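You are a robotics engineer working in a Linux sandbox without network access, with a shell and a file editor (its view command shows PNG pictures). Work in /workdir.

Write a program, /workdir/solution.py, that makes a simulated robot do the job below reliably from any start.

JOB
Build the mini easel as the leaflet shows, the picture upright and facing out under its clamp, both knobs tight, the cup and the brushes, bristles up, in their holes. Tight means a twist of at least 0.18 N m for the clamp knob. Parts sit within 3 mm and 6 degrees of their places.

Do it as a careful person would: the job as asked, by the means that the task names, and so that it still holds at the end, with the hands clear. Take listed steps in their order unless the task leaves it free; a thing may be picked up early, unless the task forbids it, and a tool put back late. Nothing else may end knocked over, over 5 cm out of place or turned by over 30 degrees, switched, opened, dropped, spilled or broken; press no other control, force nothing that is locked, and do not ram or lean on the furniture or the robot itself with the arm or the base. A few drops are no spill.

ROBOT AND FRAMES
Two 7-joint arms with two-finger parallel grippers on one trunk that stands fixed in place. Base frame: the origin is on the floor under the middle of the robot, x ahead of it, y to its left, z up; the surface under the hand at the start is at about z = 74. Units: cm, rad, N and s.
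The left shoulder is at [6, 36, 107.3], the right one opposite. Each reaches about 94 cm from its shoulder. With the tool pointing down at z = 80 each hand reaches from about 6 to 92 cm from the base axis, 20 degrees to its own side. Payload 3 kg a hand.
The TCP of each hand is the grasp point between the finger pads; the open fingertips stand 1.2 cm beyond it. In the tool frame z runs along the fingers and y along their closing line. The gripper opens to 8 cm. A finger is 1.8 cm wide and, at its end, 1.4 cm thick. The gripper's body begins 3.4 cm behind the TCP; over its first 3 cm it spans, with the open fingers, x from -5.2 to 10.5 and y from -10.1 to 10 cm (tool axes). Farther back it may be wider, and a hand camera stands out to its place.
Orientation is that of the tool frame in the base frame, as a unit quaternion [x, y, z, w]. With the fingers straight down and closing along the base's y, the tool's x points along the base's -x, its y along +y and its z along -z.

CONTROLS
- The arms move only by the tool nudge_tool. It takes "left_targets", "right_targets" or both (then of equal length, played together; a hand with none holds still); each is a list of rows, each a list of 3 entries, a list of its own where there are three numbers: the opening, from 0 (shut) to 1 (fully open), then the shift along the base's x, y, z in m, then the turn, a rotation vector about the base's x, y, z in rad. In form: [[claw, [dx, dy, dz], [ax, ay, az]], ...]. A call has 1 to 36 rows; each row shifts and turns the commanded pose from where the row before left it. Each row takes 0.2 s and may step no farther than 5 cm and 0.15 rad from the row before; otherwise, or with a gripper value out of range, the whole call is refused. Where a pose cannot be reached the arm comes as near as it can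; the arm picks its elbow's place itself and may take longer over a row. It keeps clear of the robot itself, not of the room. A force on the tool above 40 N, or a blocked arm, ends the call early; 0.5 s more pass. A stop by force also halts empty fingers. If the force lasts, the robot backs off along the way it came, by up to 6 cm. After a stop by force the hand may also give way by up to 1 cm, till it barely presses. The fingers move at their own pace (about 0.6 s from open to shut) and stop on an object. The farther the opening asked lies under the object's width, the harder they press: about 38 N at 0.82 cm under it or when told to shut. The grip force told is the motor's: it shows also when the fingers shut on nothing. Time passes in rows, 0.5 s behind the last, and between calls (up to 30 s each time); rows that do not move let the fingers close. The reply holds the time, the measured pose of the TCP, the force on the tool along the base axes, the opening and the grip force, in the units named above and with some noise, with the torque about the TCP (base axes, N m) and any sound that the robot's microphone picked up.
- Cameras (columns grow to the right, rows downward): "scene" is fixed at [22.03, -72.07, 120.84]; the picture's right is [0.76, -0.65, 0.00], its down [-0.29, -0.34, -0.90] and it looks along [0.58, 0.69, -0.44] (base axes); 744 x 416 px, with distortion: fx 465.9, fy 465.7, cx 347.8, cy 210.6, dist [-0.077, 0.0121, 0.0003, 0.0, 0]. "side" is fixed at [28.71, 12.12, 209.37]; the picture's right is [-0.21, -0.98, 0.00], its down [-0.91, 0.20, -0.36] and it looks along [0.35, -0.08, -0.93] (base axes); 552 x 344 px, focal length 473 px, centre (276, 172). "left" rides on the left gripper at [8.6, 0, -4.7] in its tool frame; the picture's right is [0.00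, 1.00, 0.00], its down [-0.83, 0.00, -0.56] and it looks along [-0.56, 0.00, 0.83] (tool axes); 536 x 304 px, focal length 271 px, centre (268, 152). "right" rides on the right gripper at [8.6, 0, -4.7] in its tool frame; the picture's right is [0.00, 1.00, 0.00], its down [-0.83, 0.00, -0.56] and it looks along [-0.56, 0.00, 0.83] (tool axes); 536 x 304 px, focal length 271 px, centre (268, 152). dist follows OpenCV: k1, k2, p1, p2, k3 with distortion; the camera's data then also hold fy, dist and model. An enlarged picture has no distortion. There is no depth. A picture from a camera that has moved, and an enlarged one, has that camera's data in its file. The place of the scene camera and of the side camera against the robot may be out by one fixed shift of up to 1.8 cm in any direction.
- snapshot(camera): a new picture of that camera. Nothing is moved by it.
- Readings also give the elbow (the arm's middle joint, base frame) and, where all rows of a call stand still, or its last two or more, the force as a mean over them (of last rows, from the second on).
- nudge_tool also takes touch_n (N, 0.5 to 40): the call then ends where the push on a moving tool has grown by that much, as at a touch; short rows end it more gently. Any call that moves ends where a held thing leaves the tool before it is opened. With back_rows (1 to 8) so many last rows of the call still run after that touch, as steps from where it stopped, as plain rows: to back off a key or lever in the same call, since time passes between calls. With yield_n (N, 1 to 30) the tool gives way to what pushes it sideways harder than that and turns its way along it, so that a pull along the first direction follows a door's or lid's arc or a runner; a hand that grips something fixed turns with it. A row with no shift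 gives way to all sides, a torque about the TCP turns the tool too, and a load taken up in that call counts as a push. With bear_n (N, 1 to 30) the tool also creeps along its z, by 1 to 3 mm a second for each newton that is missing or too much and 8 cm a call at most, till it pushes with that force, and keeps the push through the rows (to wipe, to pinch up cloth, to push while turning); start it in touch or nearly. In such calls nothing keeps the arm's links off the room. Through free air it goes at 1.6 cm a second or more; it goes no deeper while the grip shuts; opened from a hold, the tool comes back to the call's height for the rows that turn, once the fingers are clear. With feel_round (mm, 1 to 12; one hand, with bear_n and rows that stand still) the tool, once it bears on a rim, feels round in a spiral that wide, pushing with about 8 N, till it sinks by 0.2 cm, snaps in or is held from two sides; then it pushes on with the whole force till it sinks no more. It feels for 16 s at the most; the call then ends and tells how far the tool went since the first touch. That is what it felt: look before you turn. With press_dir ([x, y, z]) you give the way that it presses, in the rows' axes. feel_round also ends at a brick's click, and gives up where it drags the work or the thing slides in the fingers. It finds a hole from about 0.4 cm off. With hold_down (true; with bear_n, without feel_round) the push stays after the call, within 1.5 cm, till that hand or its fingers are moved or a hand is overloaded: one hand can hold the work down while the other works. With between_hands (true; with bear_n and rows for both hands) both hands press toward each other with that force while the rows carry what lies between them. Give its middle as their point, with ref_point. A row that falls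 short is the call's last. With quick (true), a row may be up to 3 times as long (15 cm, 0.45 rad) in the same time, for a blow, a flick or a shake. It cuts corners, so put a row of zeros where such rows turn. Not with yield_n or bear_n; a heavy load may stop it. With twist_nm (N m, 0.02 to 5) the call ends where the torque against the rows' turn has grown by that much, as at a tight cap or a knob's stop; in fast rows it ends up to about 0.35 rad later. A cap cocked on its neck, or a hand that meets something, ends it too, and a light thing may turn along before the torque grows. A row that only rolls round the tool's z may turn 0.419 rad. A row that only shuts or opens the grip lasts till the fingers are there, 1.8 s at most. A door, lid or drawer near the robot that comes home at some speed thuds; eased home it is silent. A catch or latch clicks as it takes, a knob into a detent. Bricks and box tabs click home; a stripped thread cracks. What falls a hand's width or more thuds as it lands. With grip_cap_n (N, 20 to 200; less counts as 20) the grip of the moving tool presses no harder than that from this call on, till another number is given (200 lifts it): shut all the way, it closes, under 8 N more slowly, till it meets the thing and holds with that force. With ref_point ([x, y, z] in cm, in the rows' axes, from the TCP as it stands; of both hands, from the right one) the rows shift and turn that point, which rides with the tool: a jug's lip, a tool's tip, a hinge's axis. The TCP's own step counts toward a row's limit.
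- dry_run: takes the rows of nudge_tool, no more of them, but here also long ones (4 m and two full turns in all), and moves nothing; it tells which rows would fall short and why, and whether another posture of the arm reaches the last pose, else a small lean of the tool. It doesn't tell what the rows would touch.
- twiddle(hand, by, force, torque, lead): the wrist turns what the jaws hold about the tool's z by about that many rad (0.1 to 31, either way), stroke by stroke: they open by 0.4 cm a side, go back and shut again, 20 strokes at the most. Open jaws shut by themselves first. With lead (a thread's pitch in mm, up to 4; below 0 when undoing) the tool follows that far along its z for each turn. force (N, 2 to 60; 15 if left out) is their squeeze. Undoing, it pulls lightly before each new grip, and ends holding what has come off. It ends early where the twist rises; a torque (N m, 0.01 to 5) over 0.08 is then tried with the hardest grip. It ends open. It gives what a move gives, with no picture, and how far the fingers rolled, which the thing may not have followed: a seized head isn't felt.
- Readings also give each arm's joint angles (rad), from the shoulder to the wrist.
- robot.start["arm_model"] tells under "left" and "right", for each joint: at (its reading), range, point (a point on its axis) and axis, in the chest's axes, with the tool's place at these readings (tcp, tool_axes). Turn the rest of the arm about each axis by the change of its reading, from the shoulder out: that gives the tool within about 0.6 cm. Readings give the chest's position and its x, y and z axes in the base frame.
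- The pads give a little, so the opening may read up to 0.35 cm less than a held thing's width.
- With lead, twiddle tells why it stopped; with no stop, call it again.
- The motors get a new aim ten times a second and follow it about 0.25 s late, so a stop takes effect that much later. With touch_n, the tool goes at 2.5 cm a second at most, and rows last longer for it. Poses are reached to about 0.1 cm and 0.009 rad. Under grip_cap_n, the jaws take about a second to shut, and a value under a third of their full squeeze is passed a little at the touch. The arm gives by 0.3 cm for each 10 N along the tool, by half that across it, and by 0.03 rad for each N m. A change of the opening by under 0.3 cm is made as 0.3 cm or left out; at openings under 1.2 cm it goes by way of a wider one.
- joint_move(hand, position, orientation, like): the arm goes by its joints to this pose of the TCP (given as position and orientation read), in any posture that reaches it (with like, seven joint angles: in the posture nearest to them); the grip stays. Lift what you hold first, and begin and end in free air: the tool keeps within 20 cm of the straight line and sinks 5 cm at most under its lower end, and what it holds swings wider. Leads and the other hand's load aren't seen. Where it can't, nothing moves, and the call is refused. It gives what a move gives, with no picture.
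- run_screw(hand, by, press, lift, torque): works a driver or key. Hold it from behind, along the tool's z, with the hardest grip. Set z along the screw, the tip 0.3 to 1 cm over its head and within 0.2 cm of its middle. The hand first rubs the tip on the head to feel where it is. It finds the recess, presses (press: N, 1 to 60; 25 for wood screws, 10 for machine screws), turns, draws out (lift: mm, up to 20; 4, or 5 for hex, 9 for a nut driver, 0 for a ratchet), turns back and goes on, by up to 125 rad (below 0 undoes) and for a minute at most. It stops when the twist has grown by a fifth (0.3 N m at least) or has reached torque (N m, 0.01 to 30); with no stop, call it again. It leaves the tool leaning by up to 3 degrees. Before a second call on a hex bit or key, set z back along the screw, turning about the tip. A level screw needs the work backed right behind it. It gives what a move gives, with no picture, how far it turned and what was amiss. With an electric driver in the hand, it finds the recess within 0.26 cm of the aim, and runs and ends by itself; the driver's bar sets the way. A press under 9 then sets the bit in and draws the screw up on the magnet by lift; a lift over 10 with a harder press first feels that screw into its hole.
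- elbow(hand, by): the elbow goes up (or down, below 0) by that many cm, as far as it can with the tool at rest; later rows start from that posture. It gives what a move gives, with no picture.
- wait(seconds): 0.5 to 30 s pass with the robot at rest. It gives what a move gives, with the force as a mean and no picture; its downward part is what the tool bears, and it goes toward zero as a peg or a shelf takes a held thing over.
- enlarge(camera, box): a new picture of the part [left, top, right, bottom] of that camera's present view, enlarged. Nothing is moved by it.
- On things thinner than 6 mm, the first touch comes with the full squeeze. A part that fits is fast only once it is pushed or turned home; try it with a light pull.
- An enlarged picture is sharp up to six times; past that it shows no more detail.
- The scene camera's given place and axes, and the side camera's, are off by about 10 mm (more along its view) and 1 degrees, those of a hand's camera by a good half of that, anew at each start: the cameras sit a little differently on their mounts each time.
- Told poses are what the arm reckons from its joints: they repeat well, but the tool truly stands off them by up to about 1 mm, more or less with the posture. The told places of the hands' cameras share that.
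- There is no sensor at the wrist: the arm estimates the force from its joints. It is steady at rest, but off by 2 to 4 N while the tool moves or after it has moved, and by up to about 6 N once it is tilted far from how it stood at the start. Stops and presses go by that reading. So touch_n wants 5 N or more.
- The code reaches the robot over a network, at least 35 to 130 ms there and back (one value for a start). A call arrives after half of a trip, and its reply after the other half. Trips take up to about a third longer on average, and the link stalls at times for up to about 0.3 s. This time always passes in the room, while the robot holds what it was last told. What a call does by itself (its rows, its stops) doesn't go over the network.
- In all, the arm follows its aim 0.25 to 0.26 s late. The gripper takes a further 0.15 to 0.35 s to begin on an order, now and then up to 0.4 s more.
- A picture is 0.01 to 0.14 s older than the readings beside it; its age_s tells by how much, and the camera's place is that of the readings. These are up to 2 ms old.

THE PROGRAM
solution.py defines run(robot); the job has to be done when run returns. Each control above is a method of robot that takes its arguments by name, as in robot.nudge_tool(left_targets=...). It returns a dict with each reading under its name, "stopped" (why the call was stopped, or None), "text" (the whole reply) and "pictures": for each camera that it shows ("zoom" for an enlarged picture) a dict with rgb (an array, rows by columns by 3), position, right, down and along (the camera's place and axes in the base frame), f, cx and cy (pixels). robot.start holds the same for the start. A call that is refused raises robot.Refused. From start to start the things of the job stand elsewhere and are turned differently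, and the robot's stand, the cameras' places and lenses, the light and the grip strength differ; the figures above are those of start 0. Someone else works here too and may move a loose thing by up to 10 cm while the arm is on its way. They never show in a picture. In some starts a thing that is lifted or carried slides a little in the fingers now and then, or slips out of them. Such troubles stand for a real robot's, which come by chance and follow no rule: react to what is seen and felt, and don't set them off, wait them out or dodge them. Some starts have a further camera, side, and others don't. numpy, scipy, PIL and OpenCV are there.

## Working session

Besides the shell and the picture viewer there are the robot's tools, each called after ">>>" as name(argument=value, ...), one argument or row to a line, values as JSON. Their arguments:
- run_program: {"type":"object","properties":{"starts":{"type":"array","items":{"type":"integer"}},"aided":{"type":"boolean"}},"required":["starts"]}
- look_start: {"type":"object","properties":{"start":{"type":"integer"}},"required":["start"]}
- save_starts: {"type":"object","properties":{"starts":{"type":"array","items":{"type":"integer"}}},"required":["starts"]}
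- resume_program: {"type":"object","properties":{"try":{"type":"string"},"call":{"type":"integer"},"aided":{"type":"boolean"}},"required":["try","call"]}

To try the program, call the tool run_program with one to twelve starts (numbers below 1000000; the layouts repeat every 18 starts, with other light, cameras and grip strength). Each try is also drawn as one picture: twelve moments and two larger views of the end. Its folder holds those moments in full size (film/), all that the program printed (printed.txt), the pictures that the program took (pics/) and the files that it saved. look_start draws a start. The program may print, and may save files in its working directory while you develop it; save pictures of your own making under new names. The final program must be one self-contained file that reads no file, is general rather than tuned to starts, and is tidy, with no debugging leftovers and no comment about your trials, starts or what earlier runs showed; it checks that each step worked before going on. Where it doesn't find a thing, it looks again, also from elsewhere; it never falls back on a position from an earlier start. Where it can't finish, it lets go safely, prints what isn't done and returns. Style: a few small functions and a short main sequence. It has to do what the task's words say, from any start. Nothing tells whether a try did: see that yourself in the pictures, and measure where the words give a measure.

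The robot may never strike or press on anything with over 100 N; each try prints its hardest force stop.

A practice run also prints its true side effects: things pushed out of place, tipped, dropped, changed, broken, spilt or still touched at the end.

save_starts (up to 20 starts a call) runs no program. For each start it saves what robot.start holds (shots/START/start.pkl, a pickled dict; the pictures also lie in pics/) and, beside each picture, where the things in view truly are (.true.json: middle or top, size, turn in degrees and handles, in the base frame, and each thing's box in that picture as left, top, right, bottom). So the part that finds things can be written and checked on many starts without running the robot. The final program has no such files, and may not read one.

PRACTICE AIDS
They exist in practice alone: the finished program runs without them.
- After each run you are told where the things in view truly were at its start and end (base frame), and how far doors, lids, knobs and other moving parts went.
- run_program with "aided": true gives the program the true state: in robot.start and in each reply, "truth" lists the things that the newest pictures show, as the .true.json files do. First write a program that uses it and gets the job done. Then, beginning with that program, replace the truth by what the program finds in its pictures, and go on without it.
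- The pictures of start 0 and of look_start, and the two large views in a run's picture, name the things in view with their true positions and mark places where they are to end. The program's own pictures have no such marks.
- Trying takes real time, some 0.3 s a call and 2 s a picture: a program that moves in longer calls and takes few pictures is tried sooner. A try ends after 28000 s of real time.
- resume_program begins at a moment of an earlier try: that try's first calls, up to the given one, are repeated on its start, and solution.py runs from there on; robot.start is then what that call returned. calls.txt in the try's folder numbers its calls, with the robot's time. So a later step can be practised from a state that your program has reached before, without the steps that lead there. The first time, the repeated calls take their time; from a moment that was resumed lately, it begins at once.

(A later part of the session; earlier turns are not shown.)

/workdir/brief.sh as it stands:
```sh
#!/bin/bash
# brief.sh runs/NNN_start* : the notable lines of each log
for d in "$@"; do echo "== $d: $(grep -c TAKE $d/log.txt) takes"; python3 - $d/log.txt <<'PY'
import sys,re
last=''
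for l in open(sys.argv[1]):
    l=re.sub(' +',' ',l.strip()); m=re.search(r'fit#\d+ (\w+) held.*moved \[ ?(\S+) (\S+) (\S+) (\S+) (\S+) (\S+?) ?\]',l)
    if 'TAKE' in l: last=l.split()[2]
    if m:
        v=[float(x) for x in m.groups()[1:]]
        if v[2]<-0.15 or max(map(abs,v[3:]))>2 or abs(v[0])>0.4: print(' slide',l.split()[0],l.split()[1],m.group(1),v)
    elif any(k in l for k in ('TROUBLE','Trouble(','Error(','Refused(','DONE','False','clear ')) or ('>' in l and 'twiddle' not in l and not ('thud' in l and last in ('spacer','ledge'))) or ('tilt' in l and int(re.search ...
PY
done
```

>>> run_program(
  starts=[3,4,5,7,8,9],
  aided=true,
)

```text
start 3: the program ran to its end; ended at 1476 s after 769 calls; force stops 0; side effects: none; picture: runs/037_start3/film.png
truly, at the start (base frame, cm): easel base middle [62.2, -11.7, 76.7], turned 16.0 degrees; easel post middle [66.1, 27.4, 85.7], turned -88.0 degrees; spacer block middle [39.3, 19.2, 75.1], turned -116.0 degrees; stubby brush middle [66.4, 16.9, 81.1], turned -88.0 degrees; easel post middle [66.3, 21.9, 85.7], turned -88.0 degrees; spacer block middle [44.0, 8.9, 75.1], turned 153.0 degrees; stubby brush middle [66.6, 12.4, 81.1], turned -88.0 degrees; canvas ledge middle [44.4, 34.7, 74.9], turned -96.0 degrees; posy canvas middle [68.6, -36.6, 80.1], turned -94.0 degrees; canvas clamp middle [56.9, -34.8, 74.8], turned -93.0 degrees; top rail middle [40.2, -33.8, 74.6], turned 71.0 degrees; dipping cup middle [44.4, -0.2, 76.4], turned -89.0 degrees; clamp knob middle [82.1, -4.9, 74.9], turned 96.0 degrees; clamp knob middle [49.7, 10.1, 74.9], turned 83.0 degrees; parts holder middle [66.4, 19.9, 75.5], turned -88.0 degrees; canvas holder middle [68.6, -36.6, 75.3],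 turned -94.0 degrees
truly, at the end (base frame, cm): easel base middle [58.3, -7.9, 76.7], turned -91.0 degrees; easel post middle [63.0, -14.0, 86.8], turned -1.0 degrees; spacer block middle [62.0, -2.0, 80.2], turned 179.0 degrees; stubby brush middle [52.5, 0.2, 82.1], turned -180.0 degrees; easel post middle [63.2, -2.0, 86.8], turned 179.0 degrees; spacer block middle [61.8, -14.0, 80.2], turned 89.0 degrees; stubby brush middle [52.4, -4.3, 82.1], turned -30.0 degrees; canvas ledge middle [61.3, -8.0, 82.4], turned -91.0 degrees; posy canvas middle [61.7, -8.0, 88.2], turned -91.0 degrees; canvas clamp middle [63.6, -8.0, 93.8], turned -91.0 degrees; top rail middle [65.0, -8.0, 96.6], turned 89.0 degrees; dipping cup middle [52.2, -14.0, 77.8], turned -60.0 degrees; clamp knob middle [65.1, -14.0, 98.2], turned -102.0 degrees; clamp knob middle [65.3, -2.1, 98.2], turned -1.0 degrees

start 4: the program ran to its end; ended at 347 s after 267 calls; force stops 0; side effects: none; picture: runs/037_start4/film.png
truly, at the start (base frame, cm): easel base middle [66.8, 2.5, 76.7], turned 103.0 degrees; easel post middle [71.4, 32.6, 85.7], turned -121.0 degrees; spacer block middle [45.3, 7.3, 75.1], turned 28.0 degrees; stubby brush middle [66.0, 23.5, 81.1], turned -121.0 degrees; easel post middle [68.6, 27.8, 85.7], turned -121.0 degrees; spacer block middle [55.5, 28.5, 75.1], turned 43.0 degrees; stubby brush middle [63.7, 19.7, 81.1], turned -121.0 degrees; canvas ledge middle [47.0, 39.5, 74.9], turned 153.0 degrees; posy canvas middle [65.8, -28.1, 80.1], turned -92.0 degrees; canvas clamp middle [50.6, -27.6, 74.8], turned -5.0 degrees; top rail middle [38.7, -8.8, 74.6], turned 83.0 degrees; dipping cup middle [49.3, 17.5, 76.4], turned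 -116.0 degrees; clamp knob middle [51.9, -10.3, 74.9], turned 95.0 degrees; clamp knob middle [43.5, 25.4, 74.9], turned -54.0 degrees; canvas holder middle [65.8, -28.1, 75.3], turned -92.0 degrees; parts holder middle [67.6, 26.1, 75.5], turned -121.0 degrees
truly, at the end (base frame, cm): easel base middle [66.8, 2.5, 76.7], turned 103.0 degrees; easel post middle [71.4, 32.6, 85.7], turned -121.0 degrees; spacer block middle [45.3, 7.3, 75.1], turned 28.0 degrees; stubby brush middle [66.0, 23.5, 81.1], turned -121.0 degrees; easel post middle [68.6, 27.8, 85.7], turned -121.0 degrees; spacer block middle [55.5, 28.5, 75.1], turned 43.0 degrees; stubby brush middle [63.7, 19.7, 81.1], turned -121.0 degrees; canvas ledge middle [47.0, 39.5, 74.9], turned 153.0 degrees; posy canvas middle [65.8, -28.1, 80.1], turned -92.0 degrees; canvas clamp middle [50.6, -27.6, 74.8], turned -5.0 degrees; top rail middle [38.7, -8.8, 74.6], turned 83.0 degrees; dipping cup middle [49.3, 17.5, 76.4], turned -116.0 degrees; clamp knob middle [51.9, -10.3, 74.9], turned 95.0 degrees; clamp knob middle [43.5, 25.4, 74.9], turned -54.0 degrees
<run_path>.Trouble: gave up

start 5: the program ran to its end; ended at 823 s after 508 calls; force stops 0; side effects: none; picture: runs/037_start5/film.png
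truly, at the start (base frame, cm): easel base middle [68.0, 18.3, 76.7], turned -178.0 degrees; easel post middle [78.0, 48.1, 85.7], turned -85.0 degrees; spacer block middle [50.3, 17.5, 75.1], turned -108.0 degrees; stubby brush middle [78.9, 37.7, 81.1], turned -85.0 degrees; easel post middle [78.5, 42.7, 85.7], turned -85.0 degrees; spacer block middle [43.7, 36.8, 75.1], turned -141.0 degrees; stubby brush middle [79.3, 33.2, 81.1], turned -85.0 degrees; canvas ledge middle [58.4, 40.4, 74.9], turned 77.0 degrees; posy canvas middle [70.9, -14.9, 80.1], turned -90.0 degrees; canvas clamp middle [61.6, -13.0, 74.8], turned -90.0 degrees; top rail middle [51.1, -22.3, 74.6], turned 99.0 degrees; dipping cup middle [72.1, 4.9, 76.4], turned 64.0 degrees; clamp knob middle [60.0, 4.5, 74.9], turned 83.0 degrees; clamp knob middle [45.5, 29.5, 74.9], turned -157.0 degrees; canvas holder middle [70.9, -14.9, 75.3], turned -90.0 degrees
truly, at the end (base frame, cm): easel base middle [54.1, 8.1, 76.7], turned -90.0 degrees; easel post middle [58.9, 2.1, 86.8], turned 0.0 degrees; spacer block middle [57.7, 2.1, 80.2], turned -90.0 degrees; stubby brush middle [78.9, 37.7, 81.1], turned -85.0 degrees; easel post middle [59.0, 14.1, 86.8], turned 180.0 degrees; spacer block middle [57.8, 14.1, 80.2], turned 180.0 degrees; stubby brush middle [79.3, 33.2, 81.1], turned -85.0 degrees; canvas ledge middle [58.4, 40.4, 74.9], turned 77.0 degrees; posy canvas middle [70.9, -14.9, 80.1], turned -90.0 degrees; canvas clamp middle [61.6, -13.0, 74.8], turned -90.0 degrees; top rail middle [51.1, -22.3, 74.6], turned 99.0 degrees; dipping cup middle [65.9, -40.1, 76.4], turned 64.0 degrees; clamp knob middle [53.8, -47.9, 74.9], turned 21.0 degrees; clamp knob middle [45.5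, 29.5, 74.9], turned -157.0 degrees
<run_path>.Trouble: gave up

start 7: the program ran to its end; ended at 1497 s after 768 calls; force stops 0; side effects: none; picture: runs/037_start7/film.png
truly, at the start (base frame, cm): easel base middle [75.0, -2.8, 76.7], turned 179.0 degrees; easel post middle [79.3, 28.0, 85.7], turned -66.0 degrees; spacer block middle [50.8, 15.0, 75.1], turned 35.0 degrees; stubby brush middle [83.5, 18.4, 81.1], turned -66.0 degrees; easel post middle [81.5, 23.0, 85.7], turned -66.0 degrees; spacer block middle [44.3, 6.9, 75.1], turned -131.0 degrees; stubby brush middle [85.3, 14.3, 81.1], turned -66.0 degrees; canvas ledge middle [62.7, 24.5, 74.9], turned -107.0 degrees; posy canvas middle [75.4, -30.5, 80.1], turned -90.0 degrees; canvas clamp middle [61.8, -30.0, 74.8], turned -76.0 degrees; top rail middle [52.6, -22.7, 74.6], turned 91.0 degrees; dipping cup middle [51.7, -9.2, 76.4], turned 71.0 degrees; clamp knob middle [54.9, 28.6, 74.9], turned -91.0 degrees; clamp knob middle [54.5, 0.3, 74.9], turned 68.0 degrees; canvas holder middle [75.4, -30.5, 75.3], turned -90.0 degrees; parts holder middle [82.3, 21.2, 75.5], turned -66.0 degrees
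truly, at the end (base frame, cm): easel base middle [58.1, 0.1, 76.7], turned -89.0 degrees; easel post middle [62.9, -5.9, 86.8], turned -1.0 degrees; spacer block middle [61.6, 6.1, 80.2], turned 91.0 degrees; stubby brush middle [83.5, 18.4, 81.1], turned -66.0 degrees; easel post middle [62.8, 6.1, 86.8], turned 179.0 degrees; spacer block middle [61.8, -5.9, 80.2], turned -89.0 degrees; stubby brush middle [85.3, 14.3, 81.1], turned -66.0 degrees; canvas ledge middle [61.1, 0.1, 82.4], turned -89.0 degrees; posy canvas middle [61.4, 0.2, 88.2], turned -89.0 degrees; canvas clamp middle [63.3, 0.1, 93.8], turned -89.0 degrees; top rail middle [64.7, 0.1, 96.6], turned 91.0 degrees; dipping cup middle [52.9, -39.4, 76.0], turned 77.0 degrees; clamp knob middle [64.8, 6.1, 98.2], turned 147.0 degrees; clamp knob middle [65.0, -5.8, 98.2], turned 82.0 degrees
<run_path>.Trouble: gave up

start 8: the program ran to its end; ended at 1384 s after 684 calls; force stops 0; side effects: none; picture: runs/037_start8/film.png
truly, at the start (base frame, cm): easel base middle [64.3, -7.5, 76.7], turned -21.0 degrees; easel post middle [73.6, 23.7, 85.7], turned -61.0 degrees; spacer block middle [38.5, 5.8, 75.1], turned 176.0 degrees; stubby brush middle [78.6, 14.5, 81.1], turned -61.0 degrees; easel post middle [76.2, 18.9, 85.7], turned -61.0 degrees; spacer block middle [48.3, -7.9, 75.1], turned 99.0 degrees; stubby brush middle [80.7, 10.5, 81.1], turned -61.0 degrees; canvas ledge middle [56.7, 16.9, 74.9], turned 136.0 degrees; posy canvas middle [67.6, -33.0, 80.1], turned -99.0 degrees; canvas clamp middle [57.7, -32.6, 74.8], turned 90.0 degrees; top rail middle [44.1, -33.2, 74.6], turned -131.0 degrees; dipping cup middle [39.3, -6.2, 76.4], turned 100.0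 degrees; clamp knob middle [53.1, 31.6, 74.9], turned 68.0 degrees; clamp knob middle [43.0, -16.7, 74.9], turned -144.0 degrees; parts holder middle [77.2, 17.1, 75.5], turned -61.0 degrees; canvas holder middle [67.6, -33.0, 75.3], turned -99.0 degrees
truly, at the end (base frame, cm): easel base middle [57.8, -4.2, 76.7], turned -90.0 degrees; easel post middle [62.6, -10.1, 86.8], turned -1.0 degrees; spacer block middle [61.4, 1.9, 80.2], turned -91.0 degrees; stubby brush middle [51.8, 3.9, 82.1], turned -61.0 degrees; easel post middle [62.6, 1.8, 86.8], turned 179.0 degrees; spacer block middle [61.4, -10.2, 80.2], turned -91.0 degrees; stubby brush middle [51.8, -0.7, 82.1], turned -1.0 degrees; canvas ledge middle [60.8, -4.1, 82.4], turned -90.0 degrees; posy canvas middle [61.2, -4.3, 88.2], turned -90.0 degrees; canvas clamp middle [63.0, -4.2, 93.8], turned -90.0 degrees; top rail middle [64.5, -4.2, 96.6], turned -90.0 degrees; dipping cup middle [51.8, -10.3, 77.8], turned 160.0 degrees; clamp knob middle [64.7, 1.8, 98.2], turned -165.0 degrees; clamp knob middle [64.6, -10.1, 98.2], turned -171.0 degrees

start 9: the program ran to its end; ended at 1404 s after 757 calls; force stops 0; side effects: none; picture: runs/037_start9/film.png
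truly, at the start (base frame, cm): easel base middle [71.2, 6.8, 76.7], turned -179.0 degrees; easel post middle [80.9, 35.5, 85.7], turned -86.0 degrees; spacer block middle [44.2, 4.0, 75.1], turned 66.0 degrees; stubby brush middle [81.6, 25.1, 81.1], turned -86.0 degrees; easel post middle [81.3, 30.1, 85.7], turned -86.0 degrees; spacer block middle [65.8, 37.6, 75.1], turned 62.0 degrees; stubby brush middle [81.9, 20.6, 81.1], turned -86.0 degrees; canvas ledge middle [48.4, 37.5, 74.9], turned 56.0 degrees; posy canvas middle [73.1, -19.2, 80.1], turned -115.0 degrees; canvas clamp middle [55.6, -18.5, 74.8], turned -87.0 degrees; top rail middle [47.2, -9.8, 74.6], turned -101.0 degrees; dipping cup middle [69.3, 26.2, 76.4], turned -147.0 degrees; clamp knob middle [48.7, 14.6, 74.9], turned 60.0 degrees; clamp knob middle [57.1, -5.7, 74.9], turned -25.0 degrees; canvas holder middle [73.1, -19.2, 75.3], turned -115.0 degrees; easel leaflet middle [97.2, -16.4, 87.3], turned -96.0 degrees
truly, at the end (base frame, cm): easel base middle [61.3, 4.0, 76.7], turned -95.0 degrees; easel post middle [65.6, -2.4, 86.8], turned -5.0 degrees; spacer block middle [64.4, -2.2, 80.2], turned 85.0 degrees; stubby brush middle [81.6, 25.1, 81.1], turned -86.0 degrees; easel post middle [66.6, 9.6, 86.8], turned 174.0 degrees; spacer block middle [65.4, 9.7, 80.2], turned 85.0 degrees; stubby brush middle [81.9, 20.6, 81.1], turned -86.0 degrees; canvas ledge middle [64.3, 3.8, 82.4], turned -95.0 degrees; posy canvas middle [64.7, 3.7, 88.2], turned -95.0 degrees; canvas clamp middle [66.6, 3.6, 93.8], turned -95.0 degrees; top rail middle [68.0, 3.4, 96.6], turned -95.0 degrees; dipping cup middle [69.3, 26.2, 76.4], turned -147.0 degrees; clamp knob middle [68.7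, 9.4, 98.2], turned -33.0 degrees; clamp knob middle [65.1, -0.5, 95.8], turned 64.0 degrees
<run_path>.Trouble: no clear way for the right hand
```

```bash
cd /workdir; ./brief.sh runs/037_*
```

```text
== runs/037_start3: 16 takes
  cup [599] TROUBLE the base is not where it was expected
  cup [599] clear cup 3.96 [ 52.43 -10.43 91.15]
  brush [769] DONE []
== runs/037_start4: 0 takes
   [80] TROUBLE the views of the rail do not agree
   [80] clear None 7.99 [33.39 -7.64 97.85]
   [213] TROUBLE the views of the rail do not agree
   [213] clear None 7.99 [33.5 -8.47 97.84]
   [267] run:1235 persist:1228 Trouble('gave up')
== runs/037_start5: 10 takes
  ledge [392] TROUBLE the ledge lies the other way round
  ledge [392] clear None 6.35 [57.81 40.67 84.39]
  ledge [454] TROUBLE the ledge lies the other way round
  ledge [454] clear None 6.35 [58.16 40.47 84.33]
  ledge [508] run:1237 persist:1228 Trouble('gave up')
== runs/037_start7: 15 takes
  cup [604] > nudge_tool {} stopped in row 7 (right hand): the held thing left the tool; the commanded pose is now the measured one []
  cup [604] TROUBLE the right hand did not arrive: stopped in row 7 (right hand): the held thing left the tool; the commanded pose is now the measured one
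  cup [604] clear cup 0.0 [ 47.38 -34.09 85.69]
  cup [709] TRUE cup [52.9, -39.4, 76.0] yaw 77.0 tilt 90 [73.3, 78.7]
  cup [714] TROUBLE the cup is not where it was expected
  cup [714] clear None 5.06 [ 53.42 -39.87 87.03]
  cup [768] TRUE cup [52.9, -39.4, 76.0] yaw 77.0 tilt 90 [73.3, 78.7]
  cup [768] run:1237 persist:1228 Trouble('gave up')
== runs/037_start8: 15 takes
  brush [684] DONE []
== runs/037_start9: 13 takes
  knob [557] TROUBLE the post is not where it was expected
  knob [557] clear knob 2.72 [ 69.22 -2.24 101.65]
  knob [668] SEATED knob False
  knob [668] TROUBLE the knob is not in its seat
  knob [668] clear None 3.8 [ 55.38 7.25 114.54]
  knob [757] run:1237 persist:1227 survey:1182 look_around:753 travel:539 route:512 Trouble('no clear way for the right hand')
```

```bash
cd /workdir; f() { cut -c1-$1 | sed 's/  */ /g'; }; echo S3; grep -B5 "TROUBLE" runs/037_start3/log.txt | f 150; echo S4; head -3 runs/037_start4/log.txt | f 400; echo S5; grep -B3 "TROUBLE" runs/037_start5/log.txt | f 150; grep -o "('ledge'[^)]*)" runs/037_start5/log.txt; echo S9; sed -n '/SAVED s9/,$p' runs/037_start9/log.txt | grep -v found | f 170
```

```text
S3
[578] TAKE cup left merit 0.78 from [ 44.33 -0.25 -30. ] to [ 52.4 -14.32 0.3 ] grasp [0. 0. 4.]
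[586] fit#77 cup 0.94/119 moved [ 0.03 0.03 0. -0. 0. 0. ] at [44.37 -0.23 74. ]
[590] width 3.96 F [ 2. 0.4 -1.3]
[595] fit#78 cup held 0.98/139 0.54/64 0.45/47 0.38/27 0.33/9 0.27/-11 moved [-0.05 0.01 0.18 0.08 -0.65 -0. ] at [ 32.34 -12.27 80.17]
[599] fit#79 base 0.35/21 moved [-0. 0. -0. 0. 0. 0.] at [58.32 -8.09 74. ]
[599] TROUBLE the base is not where it was expected
S4
[56] found [('base', 66.0, 1.3, 103), ('spacer', 54.5, 28.3, -48), ('spacer', 44.5, 6.2, -62), ('ledge', 46.0, 39.5, 153), ('clamp', 49.7, -28.8, -5), ('rail', 37.8, -9.2, -97), ('knob', 51.1, -11.4, -68), ('knob', 42.5, 25.4, -67), ('cup', 48.1, 17.7, 180), ('rack', 66.6, 26.1, -120), ('stand', 65.0, -29.0, -92), ('leaflet', 77.1, -34.1, -97)] missing []
[80] calib share 0.33
[80] calib share 0.35
S5
[387] SAVED s5
[387] TAKE ledge left merit 0.77 from [57.78 40.67 77.44] to [ 58.91 8.06 -89.91] grasp [0. 0. 1.35]
[392] fit#33 ledge 0.51/36 0.53/39 moved [ -0.15 -0.21 0. -0. 0. 179.54] at [57.96 40.47 74. ]
[392] TROUBLE the ledge lies the other way round
--
[446] SAVED s5
[446] TAKE ledge left merit 0.77 from [ 58.22 40.46 -103.18] to [ 58.94 8.17 -89.94] grasp [0. 0. 1.35]
[454] fit#34 ledge 0.56/44 0.92/107 moved [ 0.12 0.15 0. -0. 0. 179.92] at [58.34 40.31 74. ]
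[454] TROUBLE the ledge lies the other way round
('ledge', 58.0, 40.3, 77)
('ledge', 57.8, 40.7, 77)
('ledge', 58.2, 40.5, -103)
('ledge', 58.2, 40.5, 77)
S9
[498] SAVED s9
[498] TAKE knob left merit 0.79 from [ 48.62 14.61 -30.58] to [ 68.61 10.07 -89.87] grasp [0. 0. 1.5]
[503] fit#62 knob 0.97/59 moved [ 0.14 0.05 0. -0. 0. -0.09] at [48.77 14.59 74. ]
[507] width 2.72 F [-0.4 1.3 0.8]
[511] fit#63 knob held 0.77/46 0.11/-34 0.27/-5 0.06/-42 0.03/-45 0.05/-36 moved [ 0.02 -0.01 0.15 0.01 0.02 -0. ] at [48.77 26.5 80.12]
[515] fit#64 base 0.87/207 moved [ 0.06 0. 0. -0. 0. -0.16] at [61.94 4.03 74. ]
[516] fit#65 post 0.85/15 moved [ 0.01 0. -0. 0.12 -0.55 0. ] at [64.74 10. 75.79]
[516] tips [-5.96 0.19 22.93] [ 6.24 0.06 22.96]
[519] fit#66 base 0.88/211 moved [ 0.01 -0.02 0. -0. 0. -0.06] at [61.92 4.02 74. ]
[520] fit#67 post 0.67/10 moved [ 0. -0. 0. -0.1 -0.02 -0. ] at [64.73 9.99 75.79]
[520] tips [-5.97 0.23 22.93] [ 6.24 0.06 22.96]
[522] bring [-0.03 0.06 0.08 -0.26 0.45 0.25] F [1.3 0.6 2.4]
[524] bring [-0. 0. 0.04 -0.26 0.45 0.25] F [2.2 0.2 1.9]
[526] bring TOUCH [-0.04 -0.02 0.46 -0.26 0.45 0.25] F [0.5 1. 3.2]
[527] > twiddle {'hand': 'left', 'by': 31, 'torque': 0.3, 'lead': 1.0} ['fingers rolled: 17.977', 'strokes: 7']
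[528] > twiddle {'hand': 'left', 'by': 31, 'torque': 0.3, 'lead': 1.0} ['fingers rolled: 15.708', 'strokes: 6']
[529] > twiddle {'hand': 'left', 'by': 31, 'torque': 0.3, 'lead': 1.0} the twist at the wrist rose to the torque asked for ['fingers rolled: 5.061', 'strokes: 4']
[535] fit#68 knob 0.95/59 moved [-0.2 -0.02 -0.15 0.4 -0.08 0.12] at [68.71 10.14 97.18]
[535] SEATED knob True
[536] TRUE knob [68.7, 10.1, 98.2] yaw -32.0 tilt 10 [96.9, 99.5]
[536] TRUE knob [45.9, -36.0, 74.9] yaw -92.0 tilt 0 [74.0, 75.9]
[536] SAVED s10
[536] TAKE knob right merit 0.35 from [ 46. -36. 0.] to [68.55 -2.02 17.61] grasp [0. 0. 1.5]
[544] fit#69 knob 0.88/51 moved [ 0.03 -0.02 0. -0. 0. -1.48] at [ 46.03 -36.02 74. ]
[548] width 2.72 F [ 0. -0.5 -1.8]
[552] fit#70 knob held 0.86/47 0.17/-18 0.32/3 0.13/-30 0.10/-35 0.04/-38 moved [ 0. -0.01 0.06 -0. 0.11 -0. ] at [ 46.03 -35.99 80.09]
[556] fit#71 base 0.23/-9 moved [ 0. -0. 0. -0. 0. 0.] at [61.92 4.02 74. ]
[557] fit#72 post 0.25/-2 moved [ 0. -0. 0. -0. -0. 0.] at [64.69 -2.04 75.81]
[557] TROUBLE the post is not where it was expected
[557] clear knob 2.72 [ 69.22 -2.24 101.65]
[565] bring TOUCH [ 0.01 -0. 0.53 0.1 0.57 0.22] F [-1. 0.1 1.5]
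[618] SAVED s10
[618] TAKE knob right merit 0.51 from [ 45.96 -36.06 -1.48] to [67.84 -1.87 14.7 ] grasp [0. 0. 1.5]
[626] fit#73 knob 0.86/51 moved [ 0.12 0.05 0. 0. -0. -9.55] at [ 46.09 -36.01 74. ]
[630] width 2.7 F [-1.1 0.5 -0.5]
[634] fit#74 knob held 0.79/42 0.20/-15 0.34/8 0.13/-30 0.11/-32 0.09/-31 moved [ 0.05 -0.01 0.08 0.01 0.07 -0.02] at [ 46.11 -36.03 80.07]
[638] fit#75 base 0.94/93 moved [ 0.05 -0.04 -0. 0. -0. 0.06] at [61.48 4.45 74. ]
[639] fit#76 post 0.66/10 moved [ 0.02 -0. -0. -0.29 -1.07 0. ] at [63.96 -1.74 75.81]
[639] tips [-5.97 0.23 22.93] [ 6.12 -0.34 22.95]
[642] fit#77 base 0.97/78 moved [-0.02 0.01 0. -0. 0. -0.03] at [61.5 4.47 74. ]
[643] fit#78 post 0.58/8 moved [ 0.01 -0. -0. -0. -0.34 0. ] at [63.98 -1.72 75.81]
[643] tips [-5.97 0.23 22.93] [ 6.12 -0.47 22.95]
[645] bring [ 0.05 0.03 0.01 -0.02 -0.02 108.64] F [-0.7 -0.5 -0.8]
[647] bring [ 0.01 -0.04 -0.01 -0.02 -0.02 108.64] F [-0.7 -0.4 -2.3]
[649] bring TOUCH [ -0.05 0.03 0.51 -0.12 0.07 108.64] F [ 0.3 0. -1.7]
[650] > twiddle {'hand': 'right', 'by': 31, 'torque': 0.3, 'lead': 1.0} the grip shut on nothing ['fingers rolled: 1.571', 'strokes: 2']
[651] > twiddle {'hand': 'right', 'by': 31, 'torque': 0.3, 'lead': 1.0} the grip shut on nothing ['fingers rolled: 9.425', 'strokes: 4']
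[652] > twiddle {'hand': 'right', 'by': 31, 'torque': 0.3, 'lead': 1.0} the jaws are shut, and hold nothing ['fingers rolled: 0.0', 'strokes: 0']
[653] > twiddle {'hand': 'right', 'by': 31, 'torque': 0.3, 'lead': 1.0} the jaws are shut, and hold nothing ['fingers rolled: 0.0', 'strokes: 0']
[654] > twiddle {'hand': 'right', 'by': 31, 'torque': 0.3, 'lead': 1.0} the jaws are shut, and hold nothing ['fingers rolled: 0.0', 'strokes: 0']
[660] fit#79 knob 0.36/5 moved [-0. -0. 0. 0. 0. 0.] at [67.28 -1.98 97.46]
[664] fit#80 knob 0.14/-15 moved [-0. 0. 0. -0. -0. -0.] at [67.28 -1.98 97.46]
[668] fit#81 knob 0.11/-18 moved [-0. 0. 0. -0. -0. -0.] at [67.28 -1.98 97.46]
[668] SEATED knob False
[668] TROUBLE the knob is not in its seat
[668] clear None 3.8 [ 55.38 7.25 114.54]
[757] run:1237 persist:1227 survey:1182 look_around:753 travel:539 route:512 Trouble('no clear way for the right hand')
```

```bash
cd /workdir && wc -l src/*.py dev.py && cat mk.sh brief.sh
```

```text
  239 src/1_shapes.py
  142 src/2_vision.py
  202 src/3_arm.py
  191 src/4_find.py
  137 src/5_plan.py
  122 src/6_measure.py
  206 src/7_job.py
  101 dev.py
 1340 total
#!/bin/bash
# mk.sh experiment.py : builds a development solution.py
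cd /workdir; cat src/[1-9]*.py dev.py "$@" > solution.py; python3 -c "import ast;ast.parse(open('solution.py').read())"
#!/bin/bash
# brief.sh runs/NNN_start* : the notable lines of each log
for d in "$@"; do echo "== $d: $(grep -c TAKE $d/log.txt) takes"; python3 - $d/log.txt <<'PY'
import sys,re
last=''
for l in open(sys.argv[1]):
    l=re.sub(' +',' ',l.strip()); m=re.search(r'fit#\d+ (\w+) held.*moved \[ ?(\S+) (\S+) (\S+) (\S+) (\S+) (\S+?) ?\]',l)
    if 'TAKE' in l: last=l.split()[2]
    if m:
        v=[float(x) for x in m.groups()[1:]]
        if v[2]<-0.15 or max(map(abs,v[3:]))>2 or abs(v[0])>0.4: print(' slide',l.split()[0],l.split()[1],m.group(1),v)
    elif any(k in l for k in ('TROUBLE','Trouble(','Error(','Refused(','DONE','False','clear ')) or ('>' in l and 'twiddle' not in l and not ('thud' in l and last in ('spacer','ledge'))) or ('tilt' in l and int(re.search(r'tilt (\d+)',l).group(1))>13): print(' ',last,l[:170])
PY
done
```

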